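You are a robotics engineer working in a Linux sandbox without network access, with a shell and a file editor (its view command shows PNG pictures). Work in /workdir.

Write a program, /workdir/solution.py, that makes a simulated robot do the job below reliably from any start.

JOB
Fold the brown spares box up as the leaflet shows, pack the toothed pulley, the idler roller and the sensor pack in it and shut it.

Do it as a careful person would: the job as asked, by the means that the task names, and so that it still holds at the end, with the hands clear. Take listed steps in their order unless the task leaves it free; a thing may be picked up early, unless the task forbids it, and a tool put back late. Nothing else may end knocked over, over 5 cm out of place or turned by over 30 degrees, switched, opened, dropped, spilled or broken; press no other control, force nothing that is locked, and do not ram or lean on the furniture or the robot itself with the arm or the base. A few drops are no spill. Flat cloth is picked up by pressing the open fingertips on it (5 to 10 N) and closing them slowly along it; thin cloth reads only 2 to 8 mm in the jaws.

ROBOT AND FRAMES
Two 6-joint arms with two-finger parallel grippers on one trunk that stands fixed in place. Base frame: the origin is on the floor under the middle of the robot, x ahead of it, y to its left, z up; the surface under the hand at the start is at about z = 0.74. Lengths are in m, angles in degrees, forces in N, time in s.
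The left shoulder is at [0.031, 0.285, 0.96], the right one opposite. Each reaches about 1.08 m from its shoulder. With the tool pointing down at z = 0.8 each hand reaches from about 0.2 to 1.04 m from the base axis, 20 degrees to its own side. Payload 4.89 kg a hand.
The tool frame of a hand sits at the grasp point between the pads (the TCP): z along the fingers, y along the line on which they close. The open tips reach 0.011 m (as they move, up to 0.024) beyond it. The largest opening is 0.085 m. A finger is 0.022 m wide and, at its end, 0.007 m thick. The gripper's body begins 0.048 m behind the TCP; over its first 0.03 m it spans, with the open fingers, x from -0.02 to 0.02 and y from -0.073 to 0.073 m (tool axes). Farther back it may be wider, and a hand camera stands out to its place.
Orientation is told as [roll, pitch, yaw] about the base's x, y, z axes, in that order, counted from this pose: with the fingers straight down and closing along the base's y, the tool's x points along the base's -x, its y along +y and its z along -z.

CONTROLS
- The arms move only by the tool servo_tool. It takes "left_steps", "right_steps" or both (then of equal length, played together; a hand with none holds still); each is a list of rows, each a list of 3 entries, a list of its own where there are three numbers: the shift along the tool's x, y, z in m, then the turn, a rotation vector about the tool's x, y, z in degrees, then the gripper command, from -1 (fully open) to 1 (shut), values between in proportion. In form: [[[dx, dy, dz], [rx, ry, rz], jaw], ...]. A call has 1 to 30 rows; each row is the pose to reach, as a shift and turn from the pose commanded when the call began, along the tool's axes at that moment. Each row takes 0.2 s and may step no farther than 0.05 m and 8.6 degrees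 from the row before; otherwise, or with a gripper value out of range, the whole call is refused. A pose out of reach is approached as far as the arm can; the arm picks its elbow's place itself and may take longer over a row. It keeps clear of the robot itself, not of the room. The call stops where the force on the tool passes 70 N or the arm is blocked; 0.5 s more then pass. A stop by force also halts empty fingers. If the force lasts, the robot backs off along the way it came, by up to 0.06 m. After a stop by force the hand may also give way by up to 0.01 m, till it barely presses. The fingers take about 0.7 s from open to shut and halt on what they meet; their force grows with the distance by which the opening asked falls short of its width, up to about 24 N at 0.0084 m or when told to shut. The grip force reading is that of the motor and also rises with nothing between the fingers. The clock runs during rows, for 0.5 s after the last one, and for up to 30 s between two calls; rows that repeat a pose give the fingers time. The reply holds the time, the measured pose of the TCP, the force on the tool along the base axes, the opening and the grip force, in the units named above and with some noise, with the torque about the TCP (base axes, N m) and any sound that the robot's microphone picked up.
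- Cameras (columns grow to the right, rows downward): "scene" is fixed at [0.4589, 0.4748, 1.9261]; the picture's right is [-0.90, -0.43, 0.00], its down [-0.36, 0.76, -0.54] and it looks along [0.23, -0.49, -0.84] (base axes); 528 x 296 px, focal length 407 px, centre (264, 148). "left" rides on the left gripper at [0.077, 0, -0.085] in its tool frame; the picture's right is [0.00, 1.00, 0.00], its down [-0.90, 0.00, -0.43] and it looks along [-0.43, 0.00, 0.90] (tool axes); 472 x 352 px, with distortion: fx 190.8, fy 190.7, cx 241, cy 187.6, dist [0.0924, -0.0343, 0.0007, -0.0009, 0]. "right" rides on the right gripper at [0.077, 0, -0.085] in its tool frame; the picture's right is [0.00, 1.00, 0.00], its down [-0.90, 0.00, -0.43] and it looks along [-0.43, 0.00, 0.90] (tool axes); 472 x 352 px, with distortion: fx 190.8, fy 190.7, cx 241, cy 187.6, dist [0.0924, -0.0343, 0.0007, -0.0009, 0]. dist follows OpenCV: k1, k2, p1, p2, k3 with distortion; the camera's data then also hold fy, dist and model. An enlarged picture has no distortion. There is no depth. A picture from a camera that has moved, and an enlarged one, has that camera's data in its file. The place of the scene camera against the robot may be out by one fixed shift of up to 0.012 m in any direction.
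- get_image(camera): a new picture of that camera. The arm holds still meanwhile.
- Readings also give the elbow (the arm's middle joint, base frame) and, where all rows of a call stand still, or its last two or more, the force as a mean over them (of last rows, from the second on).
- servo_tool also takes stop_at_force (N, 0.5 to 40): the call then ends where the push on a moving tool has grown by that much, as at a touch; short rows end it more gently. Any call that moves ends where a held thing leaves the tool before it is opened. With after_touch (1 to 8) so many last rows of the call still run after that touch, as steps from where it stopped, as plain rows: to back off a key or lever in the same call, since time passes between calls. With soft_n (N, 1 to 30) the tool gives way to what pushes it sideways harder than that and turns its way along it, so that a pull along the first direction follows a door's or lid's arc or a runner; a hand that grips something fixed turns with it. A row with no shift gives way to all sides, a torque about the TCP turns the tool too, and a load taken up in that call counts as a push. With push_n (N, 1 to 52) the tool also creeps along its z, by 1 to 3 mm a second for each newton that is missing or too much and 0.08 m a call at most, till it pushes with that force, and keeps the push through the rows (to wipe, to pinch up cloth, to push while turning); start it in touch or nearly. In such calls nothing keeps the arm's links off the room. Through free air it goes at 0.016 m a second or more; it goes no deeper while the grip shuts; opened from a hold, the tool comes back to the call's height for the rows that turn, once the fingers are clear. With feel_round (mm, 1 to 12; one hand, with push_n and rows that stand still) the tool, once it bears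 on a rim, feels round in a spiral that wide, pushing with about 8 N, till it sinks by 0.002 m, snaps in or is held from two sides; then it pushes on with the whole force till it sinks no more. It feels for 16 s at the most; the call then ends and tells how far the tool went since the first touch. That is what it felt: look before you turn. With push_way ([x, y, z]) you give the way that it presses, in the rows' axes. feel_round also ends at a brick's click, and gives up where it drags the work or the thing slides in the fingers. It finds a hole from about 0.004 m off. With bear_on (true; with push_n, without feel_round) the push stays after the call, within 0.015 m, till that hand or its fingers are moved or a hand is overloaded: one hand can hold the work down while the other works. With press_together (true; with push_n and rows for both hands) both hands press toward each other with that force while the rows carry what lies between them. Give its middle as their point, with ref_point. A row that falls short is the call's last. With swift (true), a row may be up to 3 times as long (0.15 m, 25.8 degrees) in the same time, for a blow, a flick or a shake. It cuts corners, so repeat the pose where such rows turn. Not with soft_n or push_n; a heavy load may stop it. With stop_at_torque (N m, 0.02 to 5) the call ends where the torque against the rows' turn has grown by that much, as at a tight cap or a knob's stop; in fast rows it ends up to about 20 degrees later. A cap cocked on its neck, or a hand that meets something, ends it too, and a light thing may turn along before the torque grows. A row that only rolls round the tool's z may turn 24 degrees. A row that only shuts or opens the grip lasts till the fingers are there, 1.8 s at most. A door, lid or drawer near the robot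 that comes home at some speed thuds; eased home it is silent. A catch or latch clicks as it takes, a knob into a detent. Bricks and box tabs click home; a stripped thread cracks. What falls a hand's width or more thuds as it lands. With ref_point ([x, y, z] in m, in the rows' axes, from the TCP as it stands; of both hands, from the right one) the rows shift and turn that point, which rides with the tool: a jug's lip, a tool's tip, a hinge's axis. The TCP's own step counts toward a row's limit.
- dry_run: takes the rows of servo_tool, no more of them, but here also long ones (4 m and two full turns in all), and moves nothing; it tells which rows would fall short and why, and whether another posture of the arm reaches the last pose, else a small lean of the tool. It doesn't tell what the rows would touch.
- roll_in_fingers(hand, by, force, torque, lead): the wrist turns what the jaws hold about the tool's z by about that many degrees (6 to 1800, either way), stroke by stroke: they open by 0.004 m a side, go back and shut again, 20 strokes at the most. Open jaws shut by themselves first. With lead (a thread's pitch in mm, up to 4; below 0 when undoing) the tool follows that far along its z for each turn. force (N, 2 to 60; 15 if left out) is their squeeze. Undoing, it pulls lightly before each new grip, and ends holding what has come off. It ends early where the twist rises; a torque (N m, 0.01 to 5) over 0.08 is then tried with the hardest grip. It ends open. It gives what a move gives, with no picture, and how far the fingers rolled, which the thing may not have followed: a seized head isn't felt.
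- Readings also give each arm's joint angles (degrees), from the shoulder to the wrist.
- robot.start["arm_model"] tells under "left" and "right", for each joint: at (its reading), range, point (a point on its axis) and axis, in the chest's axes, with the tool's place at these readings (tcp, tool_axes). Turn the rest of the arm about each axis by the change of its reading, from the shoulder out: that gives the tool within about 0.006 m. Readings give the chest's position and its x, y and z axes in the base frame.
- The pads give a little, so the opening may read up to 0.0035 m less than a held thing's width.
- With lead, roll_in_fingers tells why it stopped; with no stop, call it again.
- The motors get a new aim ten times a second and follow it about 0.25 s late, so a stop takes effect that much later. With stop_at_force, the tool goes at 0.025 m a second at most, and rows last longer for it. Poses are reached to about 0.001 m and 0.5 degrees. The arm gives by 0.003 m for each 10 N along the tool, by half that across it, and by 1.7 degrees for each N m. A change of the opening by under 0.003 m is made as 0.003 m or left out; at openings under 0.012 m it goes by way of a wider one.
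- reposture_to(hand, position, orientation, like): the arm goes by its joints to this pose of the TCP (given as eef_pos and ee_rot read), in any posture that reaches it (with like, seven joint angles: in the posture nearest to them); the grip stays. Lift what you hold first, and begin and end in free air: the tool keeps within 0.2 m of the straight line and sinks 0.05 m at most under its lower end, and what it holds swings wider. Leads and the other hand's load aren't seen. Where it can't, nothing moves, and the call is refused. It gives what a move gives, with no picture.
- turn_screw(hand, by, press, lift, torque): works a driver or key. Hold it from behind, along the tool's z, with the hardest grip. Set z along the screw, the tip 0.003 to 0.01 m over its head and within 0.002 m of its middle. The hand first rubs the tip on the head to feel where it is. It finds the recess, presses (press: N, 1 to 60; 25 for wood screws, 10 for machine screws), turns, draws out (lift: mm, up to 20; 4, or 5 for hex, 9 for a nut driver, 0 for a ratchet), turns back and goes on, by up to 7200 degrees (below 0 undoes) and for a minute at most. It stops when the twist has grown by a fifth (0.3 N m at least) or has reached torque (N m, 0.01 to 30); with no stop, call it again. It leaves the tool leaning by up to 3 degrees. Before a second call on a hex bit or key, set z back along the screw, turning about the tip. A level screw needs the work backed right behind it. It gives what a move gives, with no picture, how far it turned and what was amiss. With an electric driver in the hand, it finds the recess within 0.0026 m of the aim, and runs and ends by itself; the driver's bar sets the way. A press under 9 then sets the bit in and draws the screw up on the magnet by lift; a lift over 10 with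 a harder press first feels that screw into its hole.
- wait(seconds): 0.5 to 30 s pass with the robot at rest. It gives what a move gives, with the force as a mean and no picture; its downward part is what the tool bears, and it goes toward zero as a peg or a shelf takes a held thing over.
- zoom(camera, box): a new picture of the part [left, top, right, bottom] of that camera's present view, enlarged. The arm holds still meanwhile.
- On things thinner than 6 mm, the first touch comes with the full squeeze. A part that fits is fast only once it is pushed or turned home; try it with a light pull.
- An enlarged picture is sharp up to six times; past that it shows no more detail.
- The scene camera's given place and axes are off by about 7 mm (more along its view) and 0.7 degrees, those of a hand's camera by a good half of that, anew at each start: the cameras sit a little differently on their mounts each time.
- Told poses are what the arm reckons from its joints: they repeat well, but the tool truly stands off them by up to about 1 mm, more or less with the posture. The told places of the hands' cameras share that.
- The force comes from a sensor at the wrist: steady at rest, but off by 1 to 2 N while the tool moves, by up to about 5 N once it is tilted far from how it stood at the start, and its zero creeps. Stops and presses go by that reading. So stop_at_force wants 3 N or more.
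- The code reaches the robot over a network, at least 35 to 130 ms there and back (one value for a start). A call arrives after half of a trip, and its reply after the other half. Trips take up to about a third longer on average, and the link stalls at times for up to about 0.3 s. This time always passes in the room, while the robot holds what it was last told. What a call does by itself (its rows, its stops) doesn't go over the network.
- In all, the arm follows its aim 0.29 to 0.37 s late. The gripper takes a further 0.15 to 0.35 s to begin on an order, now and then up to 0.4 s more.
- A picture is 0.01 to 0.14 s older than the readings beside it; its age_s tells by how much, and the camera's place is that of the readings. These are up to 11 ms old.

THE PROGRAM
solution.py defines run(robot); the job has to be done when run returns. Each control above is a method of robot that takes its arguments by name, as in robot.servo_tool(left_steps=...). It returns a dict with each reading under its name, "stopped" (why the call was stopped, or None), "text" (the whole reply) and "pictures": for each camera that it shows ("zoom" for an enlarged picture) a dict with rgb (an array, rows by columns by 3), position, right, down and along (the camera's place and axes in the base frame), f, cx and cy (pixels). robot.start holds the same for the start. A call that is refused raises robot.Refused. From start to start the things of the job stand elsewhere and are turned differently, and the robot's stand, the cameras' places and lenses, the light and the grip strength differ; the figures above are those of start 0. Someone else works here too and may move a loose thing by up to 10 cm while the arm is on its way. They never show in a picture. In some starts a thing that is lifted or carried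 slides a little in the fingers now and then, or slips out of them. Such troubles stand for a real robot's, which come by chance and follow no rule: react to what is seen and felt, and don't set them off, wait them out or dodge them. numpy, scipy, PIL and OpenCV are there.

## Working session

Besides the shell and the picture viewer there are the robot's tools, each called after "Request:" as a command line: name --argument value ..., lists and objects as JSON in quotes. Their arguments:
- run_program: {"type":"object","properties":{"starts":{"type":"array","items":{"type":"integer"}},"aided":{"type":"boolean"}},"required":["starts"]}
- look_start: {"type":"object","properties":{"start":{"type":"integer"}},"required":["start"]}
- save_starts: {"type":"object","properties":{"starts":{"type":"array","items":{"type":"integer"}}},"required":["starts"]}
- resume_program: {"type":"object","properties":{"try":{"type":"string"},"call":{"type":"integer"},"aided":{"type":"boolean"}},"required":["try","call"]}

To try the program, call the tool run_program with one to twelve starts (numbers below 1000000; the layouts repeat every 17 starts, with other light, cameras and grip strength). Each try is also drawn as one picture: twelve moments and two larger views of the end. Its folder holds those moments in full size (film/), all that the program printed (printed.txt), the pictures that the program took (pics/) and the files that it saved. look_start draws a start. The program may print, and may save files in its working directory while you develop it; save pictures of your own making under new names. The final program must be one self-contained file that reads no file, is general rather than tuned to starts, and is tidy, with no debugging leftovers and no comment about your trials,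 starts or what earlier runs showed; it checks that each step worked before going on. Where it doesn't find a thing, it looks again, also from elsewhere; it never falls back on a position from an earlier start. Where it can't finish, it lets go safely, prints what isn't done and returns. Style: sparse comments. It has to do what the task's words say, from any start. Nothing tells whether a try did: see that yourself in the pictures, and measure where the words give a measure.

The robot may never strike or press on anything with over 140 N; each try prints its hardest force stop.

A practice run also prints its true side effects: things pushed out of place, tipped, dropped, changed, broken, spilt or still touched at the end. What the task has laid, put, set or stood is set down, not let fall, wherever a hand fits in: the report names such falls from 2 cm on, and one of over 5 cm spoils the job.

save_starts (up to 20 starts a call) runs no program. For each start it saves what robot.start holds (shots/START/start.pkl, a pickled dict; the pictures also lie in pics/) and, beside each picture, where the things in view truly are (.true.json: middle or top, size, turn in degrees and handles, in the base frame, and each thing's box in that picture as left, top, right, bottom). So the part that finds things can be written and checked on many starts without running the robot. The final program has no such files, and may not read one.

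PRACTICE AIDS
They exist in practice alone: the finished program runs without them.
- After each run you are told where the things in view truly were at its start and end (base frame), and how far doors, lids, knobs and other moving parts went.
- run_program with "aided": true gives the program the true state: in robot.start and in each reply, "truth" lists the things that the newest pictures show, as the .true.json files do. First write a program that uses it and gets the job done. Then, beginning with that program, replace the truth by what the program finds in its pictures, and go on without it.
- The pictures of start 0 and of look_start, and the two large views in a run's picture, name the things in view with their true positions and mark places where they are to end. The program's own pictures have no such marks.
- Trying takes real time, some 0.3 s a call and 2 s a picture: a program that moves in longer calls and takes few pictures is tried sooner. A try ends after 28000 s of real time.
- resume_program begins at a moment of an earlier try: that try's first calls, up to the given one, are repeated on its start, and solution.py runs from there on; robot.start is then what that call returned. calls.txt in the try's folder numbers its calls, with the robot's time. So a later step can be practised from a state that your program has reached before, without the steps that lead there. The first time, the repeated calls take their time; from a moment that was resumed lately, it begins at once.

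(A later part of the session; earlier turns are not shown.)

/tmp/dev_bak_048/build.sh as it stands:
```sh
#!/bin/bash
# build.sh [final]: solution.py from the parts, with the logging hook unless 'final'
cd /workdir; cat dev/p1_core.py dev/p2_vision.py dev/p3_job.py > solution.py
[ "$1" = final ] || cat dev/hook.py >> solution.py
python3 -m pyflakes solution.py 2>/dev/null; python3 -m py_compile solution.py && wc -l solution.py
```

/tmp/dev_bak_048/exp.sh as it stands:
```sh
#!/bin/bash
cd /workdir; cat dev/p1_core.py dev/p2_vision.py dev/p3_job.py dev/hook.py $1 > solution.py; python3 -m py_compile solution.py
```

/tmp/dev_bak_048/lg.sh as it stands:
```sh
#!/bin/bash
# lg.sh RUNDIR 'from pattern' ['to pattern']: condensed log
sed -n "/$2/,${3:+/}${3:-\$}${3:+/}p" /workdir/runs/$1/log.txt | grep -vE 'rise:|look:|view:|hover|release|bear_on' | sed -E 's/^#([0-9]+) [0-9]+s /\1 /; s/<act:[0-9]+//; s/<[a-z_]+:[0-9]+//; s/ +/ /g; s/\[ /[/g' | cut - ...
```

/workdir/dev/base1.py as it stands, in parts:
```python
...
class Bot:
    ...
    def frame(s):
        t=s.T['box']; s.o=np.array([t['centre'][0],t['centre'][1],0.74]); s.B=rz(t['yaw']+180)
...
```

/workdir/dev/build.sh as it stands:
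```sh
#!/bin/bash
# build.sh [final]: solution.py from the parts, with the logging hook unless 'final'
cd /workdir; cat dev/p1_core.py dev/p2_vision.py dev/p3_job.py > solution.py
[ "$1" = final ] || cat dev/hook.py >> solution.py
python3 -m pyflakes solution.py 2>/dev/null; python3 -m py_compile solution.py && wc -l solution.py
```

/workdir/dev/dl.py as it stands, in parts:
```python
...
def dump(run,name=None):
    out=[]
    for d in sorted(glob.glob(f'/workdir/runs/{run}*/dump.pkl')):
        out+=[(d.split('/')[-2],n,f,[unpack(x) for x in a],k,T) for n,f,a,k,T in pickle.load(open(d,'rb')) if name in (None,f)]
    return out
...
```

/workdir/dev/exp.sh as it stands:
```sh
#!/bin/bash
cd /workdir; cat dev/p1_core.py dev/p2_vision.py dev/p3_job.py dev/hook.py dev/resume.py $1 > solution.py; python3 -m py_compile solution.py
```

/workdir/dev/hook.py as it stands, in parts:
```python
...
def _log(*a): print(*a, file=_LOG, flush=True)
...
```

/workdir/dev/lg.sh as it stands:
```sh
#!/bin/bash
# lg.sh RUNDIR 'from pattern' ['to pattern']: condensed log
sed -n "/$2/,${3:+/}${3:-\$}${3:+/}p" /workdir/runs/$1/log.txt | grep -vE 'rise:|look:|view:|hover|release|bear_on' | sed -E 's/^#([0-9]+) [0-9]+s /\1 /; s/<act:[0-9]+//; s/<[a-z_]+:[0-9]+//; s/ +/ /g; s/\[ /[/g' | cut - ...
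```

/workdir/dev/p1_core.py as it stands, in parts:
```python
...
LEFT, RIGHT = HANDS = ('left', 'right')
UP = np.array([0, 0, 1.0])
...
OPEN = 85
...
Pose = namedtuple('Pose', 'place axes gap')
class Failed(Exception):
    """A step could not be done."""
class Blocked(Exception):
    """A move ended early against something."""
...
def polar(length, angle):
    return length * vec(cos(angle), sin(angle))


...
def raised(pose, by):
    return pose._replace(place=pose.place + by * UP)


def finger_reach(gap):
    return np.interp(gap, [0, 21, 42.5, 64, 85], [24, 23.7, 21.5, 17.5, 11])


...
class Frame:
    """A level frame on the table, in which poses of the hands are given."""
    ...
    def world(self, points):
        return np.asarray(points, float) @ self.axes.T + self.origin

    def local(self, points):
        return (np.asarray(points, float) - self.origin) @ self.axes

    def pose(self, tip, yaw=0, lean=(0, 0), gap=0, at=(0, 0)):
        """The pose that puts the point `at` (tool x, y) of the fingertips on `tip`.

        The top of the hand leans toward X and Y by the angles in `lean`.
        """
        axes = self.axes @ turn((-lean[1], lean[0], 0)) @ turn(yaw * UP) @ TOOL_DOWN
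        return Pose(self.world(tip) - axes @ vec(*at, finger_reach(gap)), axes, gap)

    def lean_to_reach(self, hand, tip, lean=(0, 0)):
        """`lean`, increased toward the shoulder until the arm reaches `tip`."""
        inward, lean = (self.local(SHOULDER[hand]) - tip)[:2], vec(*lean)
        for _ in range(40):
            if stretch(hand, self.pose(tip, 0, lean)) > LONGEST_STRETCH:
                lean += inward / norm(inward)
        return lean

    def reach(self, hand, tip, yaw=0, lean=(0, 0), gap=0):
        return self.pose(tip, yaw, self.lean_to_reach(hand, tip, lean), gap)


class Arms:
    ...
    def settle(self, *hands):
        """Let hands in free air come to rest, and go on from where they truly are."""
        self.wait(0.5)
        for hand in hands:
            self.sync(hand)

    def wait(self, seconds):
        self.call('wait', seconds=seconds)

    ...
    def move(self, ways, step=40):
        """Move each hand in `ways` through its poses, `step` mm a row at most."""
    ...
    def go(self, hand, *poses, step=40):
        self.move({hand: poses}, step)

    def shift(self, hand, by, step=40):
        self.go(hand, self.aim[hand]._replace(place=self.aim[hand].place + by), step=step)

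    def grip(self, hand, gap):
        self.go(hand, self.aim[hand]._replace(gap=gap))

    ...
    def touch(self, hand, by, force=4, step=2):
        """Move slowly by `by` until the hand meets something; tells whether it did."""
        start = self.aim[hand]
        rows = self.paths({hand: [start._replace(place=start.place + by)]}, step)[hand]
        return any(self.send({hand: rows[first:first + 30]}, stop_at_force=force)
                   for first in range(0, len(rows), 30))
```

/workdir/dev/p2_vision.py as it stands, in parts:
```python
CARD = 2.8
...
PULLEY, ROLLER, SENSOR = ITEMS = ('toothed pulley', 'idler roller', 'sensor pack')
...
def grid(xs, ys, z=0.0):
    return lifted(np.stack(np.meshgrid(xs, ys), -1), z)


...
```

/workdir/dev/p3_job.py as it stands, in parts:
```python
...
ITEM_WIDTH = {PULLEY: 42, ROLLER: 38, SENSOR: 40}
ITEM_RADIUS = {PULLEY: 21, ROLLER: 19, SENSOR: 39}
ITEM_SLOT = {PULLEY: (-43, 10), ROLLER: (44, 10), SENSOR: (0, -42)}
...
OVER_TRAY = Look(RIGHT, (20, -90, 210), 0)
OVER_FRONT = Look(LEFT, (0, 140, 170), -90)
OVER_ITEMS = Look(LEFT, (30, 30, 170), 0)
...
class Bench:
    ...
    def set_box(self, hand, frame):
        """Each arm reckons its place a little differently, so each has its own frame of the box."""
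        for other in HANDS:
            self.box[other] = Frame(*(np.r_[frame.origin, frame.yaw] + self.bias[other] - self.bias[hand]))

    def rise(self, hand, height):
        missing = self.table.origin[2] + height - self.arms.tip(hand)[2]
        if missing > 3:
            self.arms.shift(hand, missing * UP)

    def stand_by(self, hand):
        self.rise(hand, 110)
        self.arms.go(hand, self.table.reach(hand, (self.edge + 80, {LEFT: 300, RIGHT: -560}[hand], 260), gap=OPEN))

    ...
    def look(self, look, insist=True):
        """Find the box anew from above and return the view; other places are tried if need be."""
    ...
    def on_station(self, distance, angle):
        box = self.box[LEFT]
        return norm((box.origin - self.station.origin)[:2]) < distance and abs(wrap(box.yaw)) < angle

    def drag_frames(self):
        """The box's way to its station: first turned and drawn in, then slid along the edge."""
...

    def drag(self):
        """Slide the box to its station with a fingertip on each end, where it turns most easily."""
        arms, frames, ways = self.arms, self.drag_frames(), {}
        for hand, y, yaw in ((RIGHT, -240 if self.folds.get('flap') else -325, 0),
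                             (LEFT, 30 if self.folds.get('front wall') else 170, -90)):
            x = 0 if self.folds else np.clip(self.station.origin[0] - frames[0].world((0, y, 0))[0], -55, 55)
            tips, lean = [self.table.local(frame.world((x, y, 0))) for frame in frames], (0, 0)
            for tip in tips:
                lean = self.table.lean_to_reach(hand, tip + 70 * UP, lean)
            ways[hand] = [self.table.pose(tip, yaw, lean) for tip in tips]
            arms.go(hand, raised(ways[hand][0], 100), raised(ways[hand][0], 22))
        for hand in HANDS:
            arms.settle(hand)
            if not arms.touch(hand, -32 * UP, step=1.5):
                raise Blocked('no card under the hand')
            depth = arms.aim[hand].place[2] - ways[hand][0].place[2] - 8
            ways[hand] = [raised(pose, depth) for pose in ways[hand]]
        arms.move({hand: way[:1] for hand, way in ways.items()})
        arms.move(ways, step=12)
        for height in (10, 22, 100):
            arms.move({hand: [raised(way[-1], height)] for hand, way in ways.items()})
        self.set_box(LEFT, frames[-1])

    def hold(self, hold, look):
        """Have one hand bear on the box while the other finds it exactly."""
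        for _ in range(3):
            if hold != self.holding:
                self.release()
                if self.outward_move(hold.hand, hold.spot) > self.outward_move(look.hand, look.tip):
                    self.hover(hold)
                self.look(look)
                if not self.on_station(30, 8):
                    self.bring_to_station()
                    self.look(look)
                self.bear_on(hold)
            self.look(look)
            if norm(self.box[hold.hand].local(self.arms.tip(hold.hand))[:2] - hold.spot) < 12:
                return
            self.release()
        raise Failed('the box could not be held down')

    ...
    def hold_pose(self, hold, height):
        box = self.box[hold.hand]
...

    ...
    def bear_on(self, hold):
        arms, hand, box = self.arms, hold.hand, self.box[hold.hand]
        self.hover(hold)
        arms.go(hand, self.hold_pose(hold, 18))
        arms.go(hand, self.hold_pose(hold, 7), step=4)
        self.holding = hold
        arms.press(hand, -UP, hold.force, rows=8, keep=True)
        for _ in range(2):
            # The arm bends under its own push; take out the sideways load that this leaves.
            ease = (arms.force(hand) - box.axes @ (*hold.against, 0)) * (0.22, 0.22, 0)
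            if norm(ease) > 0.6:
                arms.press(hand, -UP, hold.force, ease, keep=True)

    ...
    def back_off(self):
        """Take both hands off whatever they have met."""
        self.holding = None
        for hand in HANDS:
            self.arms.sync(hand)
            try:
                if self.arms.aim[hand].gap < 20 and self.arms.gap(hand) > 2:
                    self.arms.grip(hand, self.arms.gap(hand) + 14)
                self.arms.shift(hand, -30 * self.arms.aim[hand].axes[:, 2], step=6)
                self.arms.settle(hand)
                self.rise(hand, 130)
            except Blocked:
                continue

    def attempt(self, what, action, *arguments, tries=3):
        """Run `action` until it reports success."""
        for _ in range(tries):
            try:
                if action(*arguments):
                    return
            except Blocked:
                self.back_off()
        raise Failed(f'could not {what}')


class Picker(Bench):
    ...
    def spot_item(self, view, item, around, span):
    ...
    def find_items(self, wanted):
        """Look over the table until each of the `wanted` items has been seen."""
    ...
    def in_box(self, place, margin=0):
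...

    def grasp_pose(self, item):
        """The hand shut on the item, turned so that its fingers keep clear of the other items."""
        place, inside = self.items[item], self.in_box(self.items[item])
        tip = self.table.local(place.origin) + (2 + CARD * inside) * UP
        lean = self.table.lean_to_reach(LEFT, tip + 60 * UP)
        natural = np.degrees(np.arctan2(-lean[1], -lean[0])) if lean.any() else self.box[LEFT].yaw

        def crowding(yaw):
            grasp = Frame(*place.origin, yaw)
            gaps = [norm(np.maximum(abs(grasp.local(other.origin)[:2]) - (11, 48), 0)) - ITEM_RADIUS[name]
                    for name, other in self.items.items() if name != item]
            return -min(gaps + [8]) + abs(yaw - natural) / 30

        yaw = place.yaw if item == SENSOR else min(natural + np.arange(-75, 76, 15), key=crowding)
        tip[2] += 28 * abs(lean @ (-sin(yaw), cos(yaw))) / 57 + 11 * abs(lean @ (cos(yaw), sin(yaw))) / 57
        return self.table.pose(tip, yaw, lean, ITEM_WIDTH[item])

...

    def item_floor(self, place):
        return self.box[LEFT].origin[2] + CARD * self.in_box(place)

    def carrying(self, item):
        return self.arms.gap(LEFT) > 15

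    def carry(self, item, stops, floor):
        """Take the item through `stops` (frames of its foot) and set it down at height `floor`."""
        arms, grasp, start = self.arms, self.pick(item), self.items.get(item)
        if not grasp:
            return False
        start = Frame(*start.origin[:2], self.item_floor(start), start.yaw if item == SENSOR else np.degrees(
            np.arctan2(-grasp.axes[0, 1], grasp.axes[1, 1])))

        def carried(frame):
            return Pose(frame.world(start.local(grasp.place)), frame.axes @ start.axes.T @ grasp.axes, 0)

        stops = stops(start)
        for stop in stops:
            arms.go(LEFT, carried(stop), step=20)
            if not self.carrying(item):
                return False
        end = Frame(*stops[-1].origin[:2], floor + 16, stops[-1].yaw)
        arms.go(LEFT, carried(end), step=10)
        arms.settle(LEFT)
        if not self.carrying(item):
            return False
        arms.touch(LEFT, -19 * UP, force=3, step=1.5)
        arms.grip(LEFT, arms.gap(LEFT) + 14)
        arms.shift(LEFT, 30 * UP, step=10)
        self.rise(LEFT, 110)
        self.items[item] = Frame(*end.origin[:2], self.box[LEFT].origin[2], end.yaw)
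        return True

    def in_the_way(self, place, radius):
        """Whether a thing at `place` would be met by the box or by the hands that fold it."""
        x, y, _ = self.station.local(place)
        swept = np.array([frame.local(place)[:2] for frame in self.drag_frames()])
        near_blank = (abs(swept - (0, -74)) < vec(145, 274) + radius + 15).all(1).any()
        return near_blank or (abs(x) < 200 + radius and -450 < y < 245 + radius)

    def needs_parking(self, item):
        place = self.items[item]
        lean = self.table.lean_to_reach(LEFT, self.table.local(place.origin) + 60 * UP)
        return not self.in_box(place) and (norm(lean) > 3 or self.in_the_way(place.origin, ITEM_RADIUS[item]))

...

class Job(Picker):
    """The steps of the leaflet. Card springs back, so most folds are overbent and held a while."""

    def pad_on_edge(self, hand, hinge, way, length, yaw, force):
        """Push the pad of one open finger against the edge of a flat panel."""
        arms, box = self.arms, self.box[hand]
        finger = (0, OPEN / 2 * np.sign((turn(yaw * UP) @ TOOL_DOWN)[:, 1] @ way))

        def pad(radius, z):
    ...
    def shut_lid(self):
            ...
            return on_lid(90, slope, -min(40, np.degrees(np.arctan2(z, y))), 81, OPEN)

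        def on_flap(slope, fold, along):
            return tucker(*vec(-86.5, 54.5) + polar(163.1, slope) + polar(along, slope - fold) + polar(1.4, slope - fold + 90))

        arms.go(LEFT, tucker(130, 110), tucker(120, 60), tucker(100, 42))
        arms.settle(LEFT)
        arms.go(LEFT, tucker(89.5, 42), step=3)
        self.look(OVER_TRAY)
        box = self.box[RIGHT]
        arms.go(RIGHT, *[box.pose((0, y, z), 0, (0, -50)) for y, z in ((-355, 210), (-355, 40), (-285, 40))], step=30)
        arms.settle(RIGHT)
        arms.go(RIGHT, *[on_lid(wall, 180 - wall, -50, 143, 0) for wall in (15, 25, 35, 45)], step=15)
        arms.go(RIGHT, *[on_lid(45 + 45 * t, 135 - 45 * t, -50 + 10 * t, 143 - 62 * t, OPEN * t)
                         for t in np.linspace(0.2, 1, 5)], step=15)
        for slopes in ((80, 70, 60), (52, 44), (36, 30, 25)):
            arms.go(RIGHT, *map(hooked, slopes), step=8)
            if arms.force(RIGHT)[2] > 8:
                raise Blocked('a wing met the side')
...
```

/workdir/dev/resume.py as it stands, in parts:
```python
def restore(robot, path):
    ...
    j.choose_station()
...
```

```bash
cd /workdir; sed -n '14,42p' runs/054_start6/log.txt | sed -E 's/<act:[0-9]+//; s/ +/ /g' | cut -c1-150; echo; dev/lg.sh 054_start9 '== find the blank$' '== find the blank ->' | grep -E 'drag:|fit_box' | cut -c1-140 | head -40
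```

```text
 fit_box [ 741. -192. 740.] -19.1 err[-1. -0.3 -0.1] 
#21 27s stand_by:618<bring_to_station:971 R[ 22.6 -381.4 259.9] F[-0.1 -0.3 -0.1] g85 box[0.9 0.3] 
#22 30s find_items:843<bring_to_station:974 L[-130.3 338.6 290.4] F[ 0.8 -0.8 -0.1] g85 
 find_item sensor pack span 300 [880. 56.] 69 true [0.882, 0.056, 0.75] -110.0 tilt 0
 find_item idler roller span 300 [636. 96.] 0 true [0.636, 0.096, 0.75] -26.0 tilt 0
 find_item toothed pulley span 300 [812. 150.] 0 true [0.813, 0.149, 0.75] 76.0 tilt 0
#25 33s pick:885<carry:919 L[-207.1 243.6 152.1] F[0.2 0.2 0.4] g85 
 find_item idler roller span 130 [634. 96.] 0 true [0.636, 0.096, 0.75] -26.0 tilt 0
#28 36s pick:888<carry:919 L[-195. 236.3 68.1] F[0.5 0.1 1.9] g85 
 find_item idler roller span 30 NONE true [0.719, 0.092, 0.75] -35.0 tilt 0
#31 38s rise:614<pick:884 L[-195.4 236.8 110. ] F[ 0.3 -0.9 -0.2] g85 
#32 39s pick:885<carry:919 L[-208.2 244. 151.7] F[ 0.7 0.1 -0.5] g85 
 find_item idler roller span 130 [716. 92.] 0 true [0.719, 0.092, 0.75] -35.0 tilt 0
#35 42s pick:888<carry:919 L[-116.4 259.5 67.9] F[ 0. -0.7 0.6] g85 
 find_item idler roller span 30 [717. 91.] 0 true [0.719, 0.092, 0.75] -35.0 tilt 0
#38 44s pick:900<carry:919 L[-114.5 259.9 62.2] F[ 0.5 -0.7 -0.8] g64 
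#39 45s pick:901<carry:919 L[-114.3 259.6 37.5] F[ 0.8 -0.1 1.6] g64 
#41 48s pick:903<carry:919 L[-115.4 258.9 6.5] F[ 1. -0.1 0.6] g64 
#42 50s pick:905<carry:919 L[-115.4 258.9 0. ] F[1. 0. 0.7] g37 
#43 51s carry:930<park:967 L[-115.2 259.7 30. ] F[ 1.4 -0.8 -0.9] g37 
#44 53s carry:930<park:967 L[-141.2 306.6 30. ] F[ 0.3 -0.9 -0.8] g37 
#45 54s carry:934<park:967 L[-141.3 306.3 15.3] F[1.1 0.2 0.3] g37 
#47 58s carry:938<park:967 L[-141. 306.3 -0.1] F[0.9 0.3 0.7] g37 STOP stopped in row 13 (left hand): the force on the tool changed 
#48 59s carry:939<park:967 L[-141. 306.3 4. ] F[0.8 0.3 0.5] g51 
#49 60s carry:940<park:967 L[-141.1 306.5 33.8] F[ 0. -0.6 0.2] g51 
#50 61s rise:614<carry:941 L[-141.4 306.4 109.6] F[ 0.4 -0.2 -0.6] g51 
#51 64s pick:885<carry:919 L[ 37.5 286.7 150.8] F[ 0.4 0. -0.4] g85 
 find_item sensor pack span 130 [880. 56.] 70 true [0.882, 0.056, 0.75] -110.0 tilt 0
#54 67s pick:888<carry:919 L[ 50.8 279. 68.5] F[ 1.1 -0.1 -0.4] g85 

 fit_box [769.1 -210.7 740. ] -26.1 err[-0. -1.9 -0.1] mount[-0.6 2.7 1.5 -0.4 0. 0.5 -0.2]
 fit_box [769.1 -210.9 740. ] -26.0 err[-0. -2.1 -0. ] 
 fit_box [769.3 -210.7 740. ] -26.2 err[0.1 -1.9 -0.2] 
 fit_box [769. -209.9 740. ] -26.1 err[-0.5 -1.3 -0.1] 
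50 drag:736 R[33.2 -324.4 22. ] F[-0. 0.3 0.7] g0 
51 drag:736 L[-55.1 170.3 22. ] F[-0. 1. 0.1] g0 
53 drag:739 L[-54.9 170.3 1.9] F[0.4 -0. 0.6] g0 STOP stopped in row 17 (left hand): the force on the tool changed 
55 drag:739 R[33.4 -324.6 3. ] F[0.1 0.2 1.5] g0 STOP stopped in row 17 (right hand): the force on the tool change 
56 drag:743 L[-54.9 170.4 1.6] F[-3.4 0. 13.4] g0 R[33.4 -324.6 2.6] F[-2.9 2.3 17. ] g0 
57 drag:744 L[-247.3 130.9 -0.8] F[3.7 -6.5 11.7] g0 R[49.2 -274.1 2.6] F[0.6 -6.3 16.1] g0 box[-81.2 18.1] 
58 drag:746 L[-249.2 134.7 3. ] F[0.1 -0.2 -0.6] g0 R[46.6 -271.8 4.6] F[0.1 0.4 0.3] g0 box[-82.9 19.4] 
59 drag:746 L[-249.3 134.4 15.3] F[0.2 0.1 -0.9] g0 R[46.4 -271.7 17. ] F[-0.3 0.1 -0.3] g0 
60 drag:746 L[-249.3 134.3 93.5] F[0.1 0.4 -0.2] g0 R[46.5 -271.6 94.7] F[0.1 -0.2 0.1] g0 
 fit_box [702.5 -156.9 740. ] -7.8 err[-0.4 -0.9 0.2] 
 fit_box [702.5 -157. 740. ] -7.9 err[-0.4 -1.1 0.1] 
68 drag:736 R[0.9 -324.7 21.7] F[-0.1 0.1 0.1] g0 
69 drag:736 L[-54.9 169.9 22.2] F[0.4 0.3 0.5] g0 
71 drag:739 L[-54.6 169.8 2. ] F[-0.3 -0.8 1.5] g0 STOP stopped in row 17 (left hand): the force on the tool changed 
73 drag:739 R[1.2 -324.8 3. ] F[0.3 0.1 0.5] g0 STOP stopped in row 15 (right hand): the force on the tool change 
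74 drag:743 L[-54.6 169.8 1.6] F[-4.4 0.7 16.3] g0 R[1.2 -324.8 2.6] F[-3.8 0.6 17.3] g0 
75 drag:744 L[-119.4 158.9 1.8] F[3.8 -5.6 14. ] g0 R[2.7 -323.9 2.7] F[0.6 -6. 17.1] g0 box[-29.1 2.1] 
76 drag:746 L[-122.2 161.9 4. ] F[0.8 0. 0. ] g0 R[0.9 -320.6 4.7] F[-0. 0.2 0.1] g0 box[-30.3 3.9] 
77 drag:746 L[-121.9 162.2 15.8] F[-0.1 0.3 -0.2] g0 R[0.7 -320.6 16.8] F[0.1 0. 0.1] g0 
78 drag:746 L[-122.2 162.1 93.8] F[0.1 0.7 -0.2] g0 R[1.1 -320.9 94.9] F[-0. 0.1 0. ] g0 
 fit_box [671.9 -150.7 740. ] -2.3 err[-1. -1.7 -0.3] 
83 drag:736 R[0.2 -324.7 22. ] F[0.4 0.3 0.7] g0 box[1. 1.7] 
84 drag:736 L[-18.9 170. 21.5] F[0.4 0. 0.3] g0 
86 drag:739 L[-18.5 170. 2. ] F[0.4 0.1 1.2] g0 STOP stopped in row 16 (left hand): the force on the tool changed 
88 drag:739 R[0.4 -325.1 3. ] F[0.5 0.2 1.4] g0 STOP stopped in row 16 (right hand): the force on the tool change 
89 drag:743 L[-18.5 170. 1.7] F[0.5 1.2 15.3] g0 R[0.4 -325.1 2.6] F[-4. 0.9 17.7] g0 
90 drag:744 L[-35.9 168.1 1.8] F[6.8 -0.7 13.3] g0 R[0.9 -325.6 2.7] F[-2.6 0.2 17.7] g0 box[-6. 1.5] 
91 drag:746 L[-39.9 169.3 3.6] F[0.6 0.1 -0.5] g0 R[-0.1 -324.3 5. ] F[0.1 0.1 0.3] g0 box[-8. 1.4] 
92 drag:746 L[-39.9 169.2 16. ] F[0.2 0.2 -0.8] g0 R[-0.1 -324.2 16.3] F[0.1 0.3 0. ] g0 
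93 drag:746 L[-40.2 169.1 93.6] F[0.1 0.2 -0.4] g0 R[0.1 -324.9 94.8] F[0.2 0.1 0. ] g0 
 fit_box [663.2 -150.1 740. ] -0.7 err[-0.8 -1.1 0.3] 
 fit_box [663.7 -150.7 739.1] -0.7 err[-0.3 -1.7 0.3] mount[-1.2 2.1 2. -0.5 0.1 0.6 -0. ]
 fit_box [663.5 -150.7 739.1] -0.6 err[-0.5 -1.7 0.4] 
 fit_box [663.7 -151.2 739.1] -0.7 err[-0.3 -2.2 0.3] 
 fit_box [665.5 -148.9 740.2] -0.6 err[1.5 0.2 0.4] mount[-1.8 -2.2 9.6 -0.3 0.2 0.3 -0.1]
 fit_box [665.6 -148.8 740.2] -0.6 err[1.6 0.2 0.4] 
```

```bash
cd /workdir; python3 - <<'EOF'
p='dev/p1_core.py'; s=open(p).read()
s=s.replace('''def finger_reach(gap):''','''def heading(pose):
    """The yaw at which a pose closes its fingers."""
    return np.degrees(np.arctan2(-pose.axes[0, 1], pose.axes[1, 1]))


def finger_reach(gap):''')
open(p,'w').write(s)

p='dev/p3_job.py'; s=open(p).read()
def rep(a,b):
    global s
    assert s.count(a)==1,a
    s=s.replace(a,b)
a=s.index("    def grasp_pose(self, item):"); b=s.index("    def in_the_way(")
s=s[:a]+'''    def item_floor(self, place):
        return self.box[LEFT].origin[2] + CARD * self.in_box(place)

    def lean_at(self, place):
        return self.table.lean_to_reach(LEFT, self.table.local(place.origin) + 60 * UP)

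    def grasp_pose(self, item):
        """The hand shut on the item, turned so that its fingers keep clear of walls and other items."""
        place, box, lean = self.items[item], self.box[LEFT], self.lean_at(self.items[item])
        natural = np.degrees(np.arctan2(-lean[1], -lean[0])) if lean.any() else box.yaw

        def crowding(yaw):
            grasp = Frame(*place.origin, yaw)
            gaps = [norm(np.maximum(abs(grasp.local(other.origin)[:2]) - (11, 48), 0)) - ITEM_RADIUS[name]
                    for name, other in self.items.items() if name != item]
            if self.in_box(place):
                fingers = box.local(grasp.world(grid((-14, 14), (-50, 50))))
                gaps.append(((88, 78) - abs(fingers[..., :2])).min())
            return -min(gaps + [8]) + abs(yaw - natural) / 30

        yaw = place.yaw if item == SENSOR else min(natural + np.arange(-90, 91, 15), key=crowding)
        clearance = 2 + np.radians(28 * abs(lean @ polar(1, yaw + 90)) + 11 * abs(lean @ polar(1, yaw)))
        tip = self.table.local((*place.origin[:2], self.item_floor(place) + clearance))
        return self.table.pose(tip, yaw, lean, ITEM_WIDTH[item])

    def home_in(self, item):
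        """Look at the item from two heights until it is seen twice in the same place."""
        for _ in range(4):
            grasp, self.arms = self.grasp_pose(item), self.arms
            self.rise(LEFT, 110)
            above = self.table.local(grasp.place) + (-10, 10, 130)
            self.arms.go(LEFT, self.table.reach(LEFT, above, heading(grasp), gap=OPEN))
            if not self.track(item, 130):
                self.find_items([item])
                continue
            seen = self.items[item]
            self.arms.go(LEFT, raised(self.grasp_pose(item), 55 + 10 * self.in_box(seen))._replace(gap=OPEN))
            if self.track(item, 30) and norm(self.items[item].origin - seen.origin) < 4:
                return True
        return False

    def track(self, item, span):
        last = self.items[item]
        found = self.spot_item(self.view(LEFT), item, Frame(*last.origin[:2], self.item_floor(last)), span)
        if found:
            self.items[item] = Frame(*found.origin[:2], self.box[LEFT].origin[2], found.yaw)
        return found

    def pick(self, item):
        """Grip the item; returns the grasp, or None."""
        if not self.home_in(item):
            return None
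        arms, inside = self.arms, self.in_box(self.items[item])
        grasp, gap = self.grasp_pose(item), ITEM_WIDTH[item] + (14 if inside else 26)
        arms.go(LEFT, *[raised(grasp, height)._replace(gap=gap) for height in ((65,) if inside else (55, 30))])
        arms.settle(LEFT)
        arms.touch(LEFT, grasp.place - arms.aim[LEFT].place, force=6, step=5)
        if arms.aim[LEFT].place[2] > grasp.place[2] + 5:
            return None
        arms.grip(LEFT, 0)
        if self.carrying():
            return arms.aim[LEFT]
        arms.grip(LEFT, gap)
        return None

    def carrying(self):
        return self.arms.gap(LEFT) > 15

    def carry(self, item, route, floor):
        """Take the item through the frames that `route` gives for its foot, and set it down at height `floor`.

        If it meets something on the way down, it is taken back. Tells whether it arrived.
        """
        arms, grasp = self.arms, self.pick(item)
        if not grasp:
            return False
        place = self.items[item]
        start = Frame(*place.origin[:2], self.item_floor(place), place.yaw if item == SENSOR else heading(grasp))
        stops = route(start)
        for way, height in ((stops, floor), (stops[::-1], start.origin[2])):
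            for stop in way:
                arms.go(LEFT, Pose(stop.world(start.local(grasp.place)), stop.axes @ start.axes.T @ grasp.axes, 0), step=20)
                if not self.carrying():
                    return False
            arms.settle(LEFT)
            hindered = arms.touch(LEFT, (height + 16 - way[-1].origin[2]) * UP, force=5, step=5)
            if not hindered or not self.carrying():
                break
        if not self.carrying():
            return False
        arms.settle(LEFT)
        arms.touch(LEFT, -19 * UP, force=3, step=1.5)
        set_down = self.carrying()
        arms.grip(LEFT, max(arms.gap(LEFT), ITEM_WIDTH[item]) + 14)
        arms.shift(LEFT, 30 * UP, step=10)
        self.rise(LEFT, 110)
        self.items[item] = Frame(*way[-1].origin[:2], place.origin[2], way[-1].yaw)
        return set_down and way is stops

'''+s[b:]
rep("            grasp, self.arms = self.grasp_pose(item), self.arms\n","            grasp = self.grasp_pose(item)\n")
a=s.index("    def needs_parking("); b=s.index("class Job(")
s=s[:a]+'''    def hard_to_reach(self, item):
        return not self.in_box(self.items[item]) and norm(self.lean_at(self.items[item])) > 3

    def park(self, item):
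        """Set the item down on a free and handy spot beside the station."""
        def room(spot):
            nearest = min([norm(spot - other.origin) for name, other in self.items.items() if name != item] + [95])
            barred = self.in_the_way(spot, 50 if item == SENSOR else 35)
            return nearest - 200 * barred - norm(spot - self.items[item].origin) / 50

        def route(start):
            spots = grid(self.edge + np.arange(60, 300, 15), np.arange(self.left_end - 45, 0, -15), start.origin[2])
            spot = max(spots.reshape(-1, 3), key=room)
            return [Frame(*start.origin + 30 * UP, start.yaw), Frame(*spot + 30 * UP, 0 if item == SENSOR else start.yaw)]

        return self.carry(item, route, self.box[LEFT].origin[2])

    def bring_to_station(self):
        """Move the parts out of the way, and slide the box to where both hands reach all of it."""
        self.stand_by(RIGHT)
        for _ in range(14):
            self.find_items(ITEMS)
            self.look(OVER_FRONT)
            awkward = [item for item in ITEMS
                       if self.hard_to_reach(item) or self.in_the_way(self.items[item].origin, ITEM_RADIUS[item])]
            for item in awkward:
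                self.park(item)
            if not awkward:
                if self.on_station(8, 2.5):
                    return
                self.drag()
        raise Failed('could not slide the blank within reach')

    def pack(self, item):
        """A part that has slipped into the box is taken up once more and set down properly."""
        if self.hard_to_reach(item):
            self.park(item)
        self.look(OVER_ITEMS)
        box, (x, y), fell_in = self.box[LEFT], ITEM_SLOT[item], self.in_box(self.items[item])

        def route(start):
            def at(*point, yaw=box.yaw):
                return Frame(*box.world(point), yaw)

            from_x, from_y, _ = box.local(start.origin)
            if self.in_box(start):
                return [at(from_x, from_y, 68, yaw=start.yaw), at(x, y, 68)]
            clear = [at(from_x, 150, 30, yaw=start.yaw)] * (from_y < 150)
            return [at(from_x, from_y, 30, yaw=start.yaw), *clear, at(x, 150, 30), at(x, 140, 68), at(x, y, 68)]

        set_down = self.carry(item, route, box.origin[2] + CARD)
        return self.packed(item) and (set_down or fell_in)

    def packed(self, item):
        """Whether the item is seen in the box, clear of where the lid's wings and flap will go."""
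        view, box = self.look(OVER_ITEMS), self.box[LEFT]
        found = self.spot_item(view, item, Frame(*box.origin + CARD * UP), 90)
        if not found or not self.in_box(found):
            self.find_items([item])
            return False
        self.items[item] = Frame(*found.origin[:2], box.origin[2], found.yaw)
        if item != SENSOR:
            return self.in_box(found, ITEM_RADIUS[item] + 8)
        return all(self.in_box(Frame(*found.world((x, y, 0))), 8) for x in (-33, 33) for y in (-20, 20))


'''+s[b:]
rep('''                if self.arms.aim[hand].gap < 20 and self.arms.gap(hand) > 2:
''','''                if self.arms.aim[hand].gap < 20 and self.arms.gap(hand) > 2:
                    if self.arms.gap(hand) > 30:
                        self.arms.touch(hand, -80 * UP, force=3)
''')
rep("*arguments, tries=3):","*arguments, tries=4):")
rep('''        arms.go(hand, self.hold_pose(hold, 18))
        arms.go(hand, self.hold_pose(hold, 7), step=4)
''','''        arms.go(hand, self.hold_pose(hold, 70))
        arms.settle(hand)
        if arms.touch(hand, self.hold_pose(hold, 9).place - arms.aim[hand].place, force=8, step=5):
            raise Blocked('something is under the hand')
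        arms.go(hand, self.hold_pose(hold, 7), step=4)
''')
rep('''        self.look(OVER_TRAY)
        box = self.box[RIGHT]
''','''        backed = self.box[LEFT]
        self.look(OVER_TRAY)
        if norm(self.box[LEFT].origin - backed.origin) > 8:
            return False
        box = self.box[RIGHT]
''')
a=s.index("    def drag(self):"); b=s.index("    def hold(self")
s=s[:a]+'''    def drag(self):
        """Slide the box a stretch toward its station, with a fingertip on each end."""
        arms, frames, ways = self.arms, self.drag_frames(), {}
        ends = {RIGHT: -240 if self.folds.get('flap') else -325, LEFT: 30 if self.folds.get('front wall') else 170}
        travel = [max(norm(frame.world((0, y, 0)) - frames[0].world((0, y, 0))) for y in ends.values()) for frame in frames]
        frames = frames[:np.argmax(np.r_[travel, np.inf] > 130)]
        for hand, y in ends.items():
            x = 0 if self.folds else np.clip(self.station.origin[0] - frames[0].world((0, y, 0))[0], -30, 55)
            tips, lean = [self.table.local(frame.world((x, y, 0))) for frame in frames], (0, 0)
            for tip in tips:
                lean = self.table.lean_to_reach(hand, tip + 70 * UP, lean)
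            ways[hand] = [self.table.pose(tip, -90 if hand == LEFT else 0, lean) for tip in tips]
            arms.go(hand, raised(ways[hand][0], 100), raised(ways[hand][0], 30))
        for hand in HANDS:
            arms.settle(hand)
            if not arms.touch(hand, -40 * UP, step=1.5) or arms.aim[hand].place[2] > ways[hand][0].place[2] + 14:
                raise Blocked('no card under the hand')
            depth = arms.aim[hand].place[2] - ways[hand][0].place[2] - 8
            ways[hand] = [raised(pose, depth) for pose in ways[hand]]
        arms.move({hand: way[:1] for hand, way in ways.items()})
        arms.move(ways, step=12)
        for height in (10, 22, 100):
            arms.move({hand: [raised(way[-1], height)] for hand, way in ways.items()})
        self.set_box(LEFT, frames[-1])

'''+s[b:]
open(p,'w').write(s)
EOF
dev/build.sh; ls runs/054_start2/state*; grep -n -- '-> True' runs/054_start2/log.txt | tail -6 | cut -c1-60
```

```text
1455 solution.py
runs/054_start2/state_134.pkl
runs/054_start2/state_172.pkl
runs/054_start2/state_194.pkl
runs/054_start2/state_205.pkl
runs/054_start2/state_228.pkl
runs/054_start2/state_239.pkl
runs/054_start2/state_252.pkl
runs/054_start2/state_276.pkl
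runs/054_start2/state_284.pkl
runs/054_start2/state_301.pkl
runs/054_start2/state_310.pkl
runs/054_start2/state_349.pkl
runs/054_start2/state_387.pkl
runs/054_start2/state_426.pkl
runs/054_start2/state_450.pkl
runs/054_start2/state_457.pkl
runs/054_start2/state_485.pkl
runs/054_start2/state_513.pkl
runs/054_start2/state_541.pkl
runs/054_start2/state_571.pkl
runs/054_start2/state_98.pkl
466:== fold up the back wall -> True #450 FB=89 IW=86 FWg=96
476:== find the parts -> True #457 FB=89 IW=86 FWg=96 BW=26 
501:== pack the toothed pulley -> True #485 FB=89 IW=86 FWg=
526:== pack the idler roller -> True #513 FB=89 IW=86 FWg=96
551:== pack the sensor pack -> True #541 FB=89 IW=86 FWg=96 
580:== shut the lid -> True #571 FB=90 IW=86 FWg=96 BW=88 WT
```

```bash
cd /workdir; cat > /tmp/e.py <<'EOF'
DROPS = eval(open('/workdir/dev/queue').read())
def run(robot):
    j, steps = restore(robot, '/workdir/runs/054_start2/state_457.pkl')
    go = j.arms.go; now = [None]
    def dropping(hand, *poses, step=40):
        b = j.box[LEFT]; a = b.local(j.arms.aim[LEFT].place); t = b.local(poses[-1].place)
        if step == 20 and hand == LEFT and j.carrying() and a[1] > 130 and t[1] < 50 and DROPS.get(now[0]):
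            y = DROPS[now[0]].pop(0); p = poses[-1]._replace(place=b.world((t[0], y, t[2])))
            go(hand, p, step=20); go(hand, p._replace(gap=j.arms.gap(LEFT) + 8)); j.arms.wait(1); go(hand, raised(p, 30)._replace(gap=50)); go(hand, raised(p, 30))
            j.view(LEFT); u = _T.get(now[0]); _log('DROP', now[0], y, b.local(np.array(u['centre']) * 1000), u['yaw'], 'tilt', u['tilt'])
            return
        go(hand, *poses, step=step)
    j.arms.go = dropping
    for s in steps:
        now[0] = s[2] if len(s) > 2 else None
        try: j.attempt(*s, tries=7)
        except Failed as e: print('Stopped:', e); j.back_off()
    pickle.dump(_DUMP, open('dump.pkl', 'wb'))
EOF
echo "{PULLEY:[100,88,74],ROLLER:[94,82,68],SENSOR:[96,84,72]}" > dev/queue; dev/exp.sh /tmp/e.py
```

```text
(no output)
```

Request:
resume_program --try "054_start2" --call 457 --aided true

```text
start 2: the program crashed; ended at 821 s after 13 calls; force stops 0; side effects: spares pulley is still touched; picture: runs/055_start2/film.png
truly, at the start (base frame, m): brown spares box middle [0.596, -0.085, 0.741], turned 166.0 degrees; toothed pulley middle [0.705, 0.247, 0.75], turned 14.0 degrees; brown spares box inside top [0.595, -0.087, 0.743], turned 166.0 degrees; idler roller middle [0.585, 0.245, 0.75], turned 175.0 degrees; sensor pack middle [0.844, 0.145, 0.75], turned 96.0 degrees; brown spares box left back ear middle [0.683, -0.223, 0.741], turned to 0.0 degrees (shut 90.0, open 0.0); brown spares box inner wall middle [0.637, 0.082, 0.741], turned to -0.0 degrees (shut 90.0, open 0.0); brown spares box left lid wing middle [0.646, -0.329, 0.741], turned to 0.0 degrees (shut 90.0, open 0.0); brown spares box back wall middle [0.568, -0.195, 0.741], turned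 to -0.0 degrees (shut 90.0, open 0.0); brown spares box wall top middle [0.63, 0.054, 0.741], turned to -0.0 degrees (shut 90.0, open 0.0); brown spares box left side middle [0.711, -0.114, 0.741], turned to 0.0 degrees (shut 90.0, open 0.0); brown spares box lid middle [0.542, -0.3, 0.741], turned to 0.0 degrees (shut 90.0, open 0.0); brown spares box front wall middle [0.623, 0.025, 0.741], turned to -0.0 degrees (shut 90.0, open 0.0); brown spares box right front ear middle [0.508, 0.053, 0.741], turned to -0.0 degrees (shut 90.0, open 0.0); brown spares box lid flap middle [0.517, -0.4, 0.741], turned to 0.0 degrees (shut 90.0, open 0.0); brown spares box right back ear middle [0.454, -0.166, 0.741], turned to 0.0 degrees (shut 90.0, open 0.0)
truly, at the end (base frame, m): brown spares box middle [0.552, -0.142, 0.741], turned 180.0 degrees; toothed pulley middle [0.705, 0.247, 0.751], turned 14.0 degrees; brown spares box inside top [0.551, -0.144, 0.743], turned 180.0 degrees; idler roller middle [0.585, 0.245, 0.75], turned 175.0 degrees; sensor pack middle [0.844, 0.145, 0.75], turned 96.0 degrees; brown spares box lid flap middle [0.549, -0.416, 0.873], turned to 56.7 degrees (shut 90.0, open 0.0); brown spares box lid middle [0.55, -0.346, 0.808], turned to 5.7 degrees (shut 90.0, open 0.0); brown spares box right lid wing middle [0.465, -0.337, 0.827], turned to 95.3 degrees (shut 90.0, open 0.0); brown spares box left lid wing middle [0.635, -0.339, 0.827], turned to 96.2 degrees (shut 90.0, open 0.0); brown spares box front wall middle [0.552, -0.056, 0.768], turned to 89.5 degrees (shut 90.0, open 0.0); brown spares box wall top middle [0.552, -0.059, 0.794], turned to 92.8 degrees (shut 90.0, open 0.0); brown spares box inner wall middle [0.552, -0.063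, 0.768], turned to 86.4 degrees (shut 90.0, open 0.0); brown spares box left side middle [0.643, -0.143, 0.768], turned to 89.5 degrees (shut 90.0, open 0.0); brown spares box back wall middle [0.551, -0.253, 0.753], turned to 26.1 degrees (shut 90.0, open 0.0); brown spares box right back ear middle [0.488, -0.224, 0.768], turned to 92.0 degrees (shut 90.0, open 0.0); brown spares box left back ear middle [0.613, -0.227, 0.768], turned to 89.3 degrees (shut 90.0, open 0.0)
truly, parts that move: brown spares box left back ear turns from 90 (shut) to 0 (open) degrees: 0 at the start, -32.4 to 153.6 on the way, 89.3 at the end; brown spares box inner wall turns from 90 (shut) to 0 (open) degrees: -0 at the start, -0 to 108.5 on the way, 86.4 at the end; brown spares box left lid wing turns from 90 (shut) to 0 (open) degrees: 0 at the start, 0 to 163.5 on the way, 96.2 at the end; brown spares box back wall turns from 90 (shut) to 0 (open) degrees: -0 at the start, -0.2 to 71.4 on the way, 26.1 at the end; brown spares box wall top turns from 90 (shut) to 0 (open) degrees: -0 at the start, -0.3 to 96.9 on the way, 92.8 at the end; brown spares box left side turns from 90 (shut) to 0 (open) degrees: 0 at the start, 0 to 148 on the way, 89.5 at the end; brown spares box lid turns from 90 (shut) to 0 (open) degrees: 0 at the start, -0.4 to 16.2 on the way, 5.7 at the end; brown spares box front wall turns from 90 (shut) to 0 (open) degrees: -0 at the start, -0.1 to 90.5 on the way, 89.5 at the end
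Traceback (most recent call last):
  File "solution.py", line 1485, in run
    try: j.attempt(*s, tries=7)
         ~~~~~~~~~^^^^^^^^^^^^^
  File "solution.py", line 1449, in _attempt_logged
    return _attempt(self, what, act, *a, **k)
  File "solution.py", line 822, in attempt
    if action(*arguments):
       ~~~~~~^^^^^^^^^^^^
  File "solution.py", line 1444, in act
    try: r = action(*a)
             ~~~~~~^^^^
  File "solution.py", line 1021, in pack
    set_down = self.carry(item, route, box.origin[2] + CARD)
  File "solution.py", line 943, in carry
    stops = route(start)
  File "solution.py", line 1018, in route
    clear = [at(from_x, 150, 30, yaw=start.yaw)] * (from_y < 150)
            ~~~~~~~~~~~~~~~~~~~~~~~~~~~~~~~~~~~~~^~~~~~~~~~~~~~~~
TypeError: can't multiply sequence by non-int of type 'numpy.bool'
```

```bash
cd /workdir; grep -E 'DROP|->|NONE|STOP' runs/055_start2/log.txt | grep -v 'force on the tool' | sed -E 's/ [A-Za-z]+=[-0-9]+//g' | cut -c1-150
```

```text
== pack the toothed pulley -> EXC TypeError("can't multiply sequence by non-int of type 'numpy.bool'")
```

```bash
cd /workdir; python3 - <<'EOF'
p='dev/p3_job.py'; s=open(p).read()
s=s.replace("[at(from_x, 150, 30, yaw=start.yaw)] * (from_y < 150)","[at(from_x, 150, 30, yaw=start.yaw)] if from_y < 150 else []")
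open(p,'w').write(s)
EOF
dev/exp.sh /tmp/e.py
```

```text
(no output)
```

Request:
resume_program --try "054_start2" --call 457 --aided true

```text
start 2: the program ran to its end; ended at 1657 s after 685 calls; force stops 0; side effects: spares sensor was dropped, not set down; spares pulley was dropped, not set down; toothed pulley was let fall 5 cm into its place; sensor pack was let fall 6 cm into its place; picture: runs/056_start2/film.png
truly, at the start (base frame, m): brown spares box middle [0.596, -0.085, 0.741], turned 166.0 degrees; toothed pulley middle [0.705, 0.247, 0.75], turned 14.0 degrees; brown spares box inside top [0.595, -0.087, 0.743], turned 166.0 degrees; idler roller middle [0.585, 0.245, 0.75], turned 175.0 degrees; sensor pack middle [0.844, 0.145, 0.75], turned 96.0 degrees; brown spares box left back ear middle [0.683, -0.223, 0.741], turned to 0.0 degrees (shut 90.0, open 0.0); brown spares box inner wall middle [0.637, 0.082, 0.741], turned to -0.0 degrees (shut 90.0, open 0.0); brown spares box left lid wing middle [0.646, -0.329, 0.741], turned to 0.0 degrees (shut 90.0, open 0.0); brown spares box back wall middle [0.568, -0.195, 0.741], turned to -0.0 degrees (shut 90.0, open 0.0); brown spares box wall top middle [0.63, 0.054, 0.741], turned to -0.0 degrees (shut 90.0, open 0.0); brown spares box left side middle [0.711, -0.114, 0.741], turned to 0.0 degrees (shut 90.0, open 0.0); brown spares box lid middle [0.542, -0.3, 0.741], turned to 0.0 degrees (shut 90.0, open 0.0); brown spares box front wall middle [0.623, 0.025, 0.741], turned to -0.0 degrees (shut 90.0, open 0.0); brown spares box right front ear middle [0.508, 0.053, 0.741], turned to -0.0 degrees (shut 90.0, open 0.0); brown spares box lid flap middle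 [0.517, -0.4, 0.741], turned to 0.0 degrees (shut 90.0, open 0.0); brown spares box right back ear middle [0.454, -0.166, 0.741], turned to 0.0 degrees (shut 90.0, open 0.0)
truly, at the end (base frame, m): brown spares box middle [0.552, -0.092, 0.741], turned 180.0 degrees; toothed pulley middle [0.502, 0.017, 0.75], turned -5.0 degrees; brown spares box inside top [0.552, -0.094, 0.743], turned 180.0 degrees; idler roller middle [0.6, -0.079, 0.753], turned -129.0 degrees; sensor pack middle [0.557, 0.016, 0.75], turned 180.0 degrees; brown spares box lid middle [0.551, -0.19, 0.862], turned to 52.7 degrees (shut 90.0, open 0.0); brown spares box lid flap middle [0.551, -0.148, 0.948], turned to 55.1 degrees (shut 90.0, open 0.0); brown spares box left lid wing middle [0.636, -0.17, 0.86], turned to 95.4 degrees (shut 90.0, open 0.0); brown spares box right lid wing middle [0.466, -0.169, 0.86], turned to 93.8 degrees (shut 90.0, open 0.0); brown spares box wall top middle [0.552, -0.008, 0.795], turned to 86.6 degrees (shut 90.0, open 0.0); brown spares box back wall middle [0.551, -0.195, 0.763], turned to 52.2 degrees (shut 90.0, open 0.0); brown spares box front wall middle [0.552, -0.005, 0.768], turned to 89.5 degrees (shut 90.0, open 0.0); brown spares box inner wall middle [0.552, -0.012, 0.769], turned to 92.6 degrees (shut 90.0, open 0.0); brown spares box left back ear middle [0.613, -0.176, 0.768], turned to 89.7 degrees (shut 90.0, open 0.0); brown spares box right back ear middle [0.489, -0.174, 0.768], turned to 92.3 degrees (shut 90.0, open 0.0); brown spares box right side middle [0.46, -0.091, 0.768], turned to 89.5 degrees (shut 90.0, open 0.0)
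truly, parts that move: brown spares box left back ear turns from 90 (shut) to 0 (open) degrees: 0 at the start, 0 to 97.5 on the way, 89.7 at the end; brown spares box inner wall turns from 90 (shut) to 0 (open) degrees: -0 at the start, -0 to 92.6 on the way, 92.6 at the end; brown spares box left lid wing turns from 90 (shut) to 0 (open) degrees: 0 at the start, 0 to 96.2 on the way, 95.4 at the end; brown spares box back wall turns from 90 (shut) to 0 (open) degrees: -0 at the start, -0 to 90.5 on the way, 52.2 at the end; brown spares box wall top turns from 90 (shut) to 0 (open) degrees: -0 at the start, -0 to 92.9 on the way, 86.6 at the end; brown spares box left side turns from 90 (shut) to 0 (open) degrees: 0 at the start, 0 to 89.7 on the way, 89.6 at the end; brown spares box lid turns from 90 (shut) to 0 (open) degrees: 0 at the start, 0 to 86.4 on the way, 52.7 at the end; brown spares box front wall turns from 90 (shut) to 0 (open) degrees: -0 at the start, -0 to 90.5 on the way, 89.5 at the end
Stopped: could not pack the toothed pulley
Stopped: could not pack the sensor pack
Stopped: could not shut the lid
```

```bash
cd /workdir; grep -E 'DROP|->|NONE|STOP' runs/056_start2/log.txt | grep -v 'force on the tool' | sed -E 's/ [A-Za-z]+=[-0-9]+//g' | cut -c1-150
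```

```text
DROP toothed pulley 100 [-44.8 132.3  10. ] -18.0 tilt 180
  find_item toothed pulley span 90 NONE true [0.507, -0.01, 0.75] -18.0 tilt 180
== pack the toothed pulley -> False #487
  find_item toothed pulley span 90 NONE true [0.507, -0.01, 0.75] -18.0 tilt 180
== pack the toothed pulley -> False #506
  find_item toothed pulley span 90 NONE true [0.507, -0.01, 0.75] -18.0 tilt 180
== pack the toothed pulley -> False #525
  find_item toothed pulley span 90 NONE true [0.507, -0.01, 0.75] -18.0 tilt 180
== pack the toothed pulley -> False #544
  find_item toothed pulley span 90 NONE true [0.507, -0.01, 0.75] -18.0 tilt 180
== pack the toothed pulley -> False #563
  find_item toothed pulley span 90 NONE true [0.507, -0.01, 0.75] -18.0 tilt 180
== pack the toothed pulley -> False #582
  find_item toothed pulley span 90 NONE true [0.507, -0.01, 0.75] -18.0 tilt 180
== pack the toothed pulley -> False #601
DROP idler roller 94 [ 46.7 153.3  10. ] -173.0 tilt 180
  find_item idler roller span 90 NONE true [0.598, 0.003, 0.75] -173.0 tilt 180
== pack the idler roller -> False #635
DROP idler roller 82 [47.  38.9 13. ] 172.0 tilt 0
  find_item idler roller span 90 NONE true [0.598, -0.111, 0.753] 172.0 tilt 0
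== pack the idler roller -> False #665
== pack the idler roller -> True #690
DROP sensor pack 96 [  1.9 113.3  21. ] -174.0 tilt 136
== pack the sensor pack -> False #720
== pack the sensor pack -> False #757
== pack the sensor pack -> False #794
== pack the sensor pack -> False #831
== pack the sensor pack -> False #868
== pack the sensor pack -> False #905
== pack the sensor pack -> False #942
== shut the lid -> False #976
  fit_box NONE
  fit_box NONE
  fit_box NONE
  fit_box NONE
  fit_box NONE
  fit_box NONE
  fit_box NONE
  fit_box NONE
== shut the lid -> EXC Blocked('a wing met the side')
  fit_box NONE
  fit_box NONE
  fit_box NONE
  fit_box NONE
== shut the lid -> EXC Blocked('a wing met the side')
  fit_box NONE
  fit_box NONE
  fit_box NONE
  fit_box NONE
== shut the lid -> EXC Blocked('a wing met the side')
  fit_box NONE
  fit_box NONE
  fit_box NONE
  fit_box NONE
== shut the lid -> EXC Blocked('a wing met the side')
  fit_box NONE
  fit_box NONE
  fit_box NONE
  fit_box NONE
== shut the lid -> EXC Blocked('a wing met the side')
  fit_box NONE
  fit_box NONE
  fit_box NONE
  fit_box NONE
== shut the lid -> EXC Blocked('a wing met the side')
```

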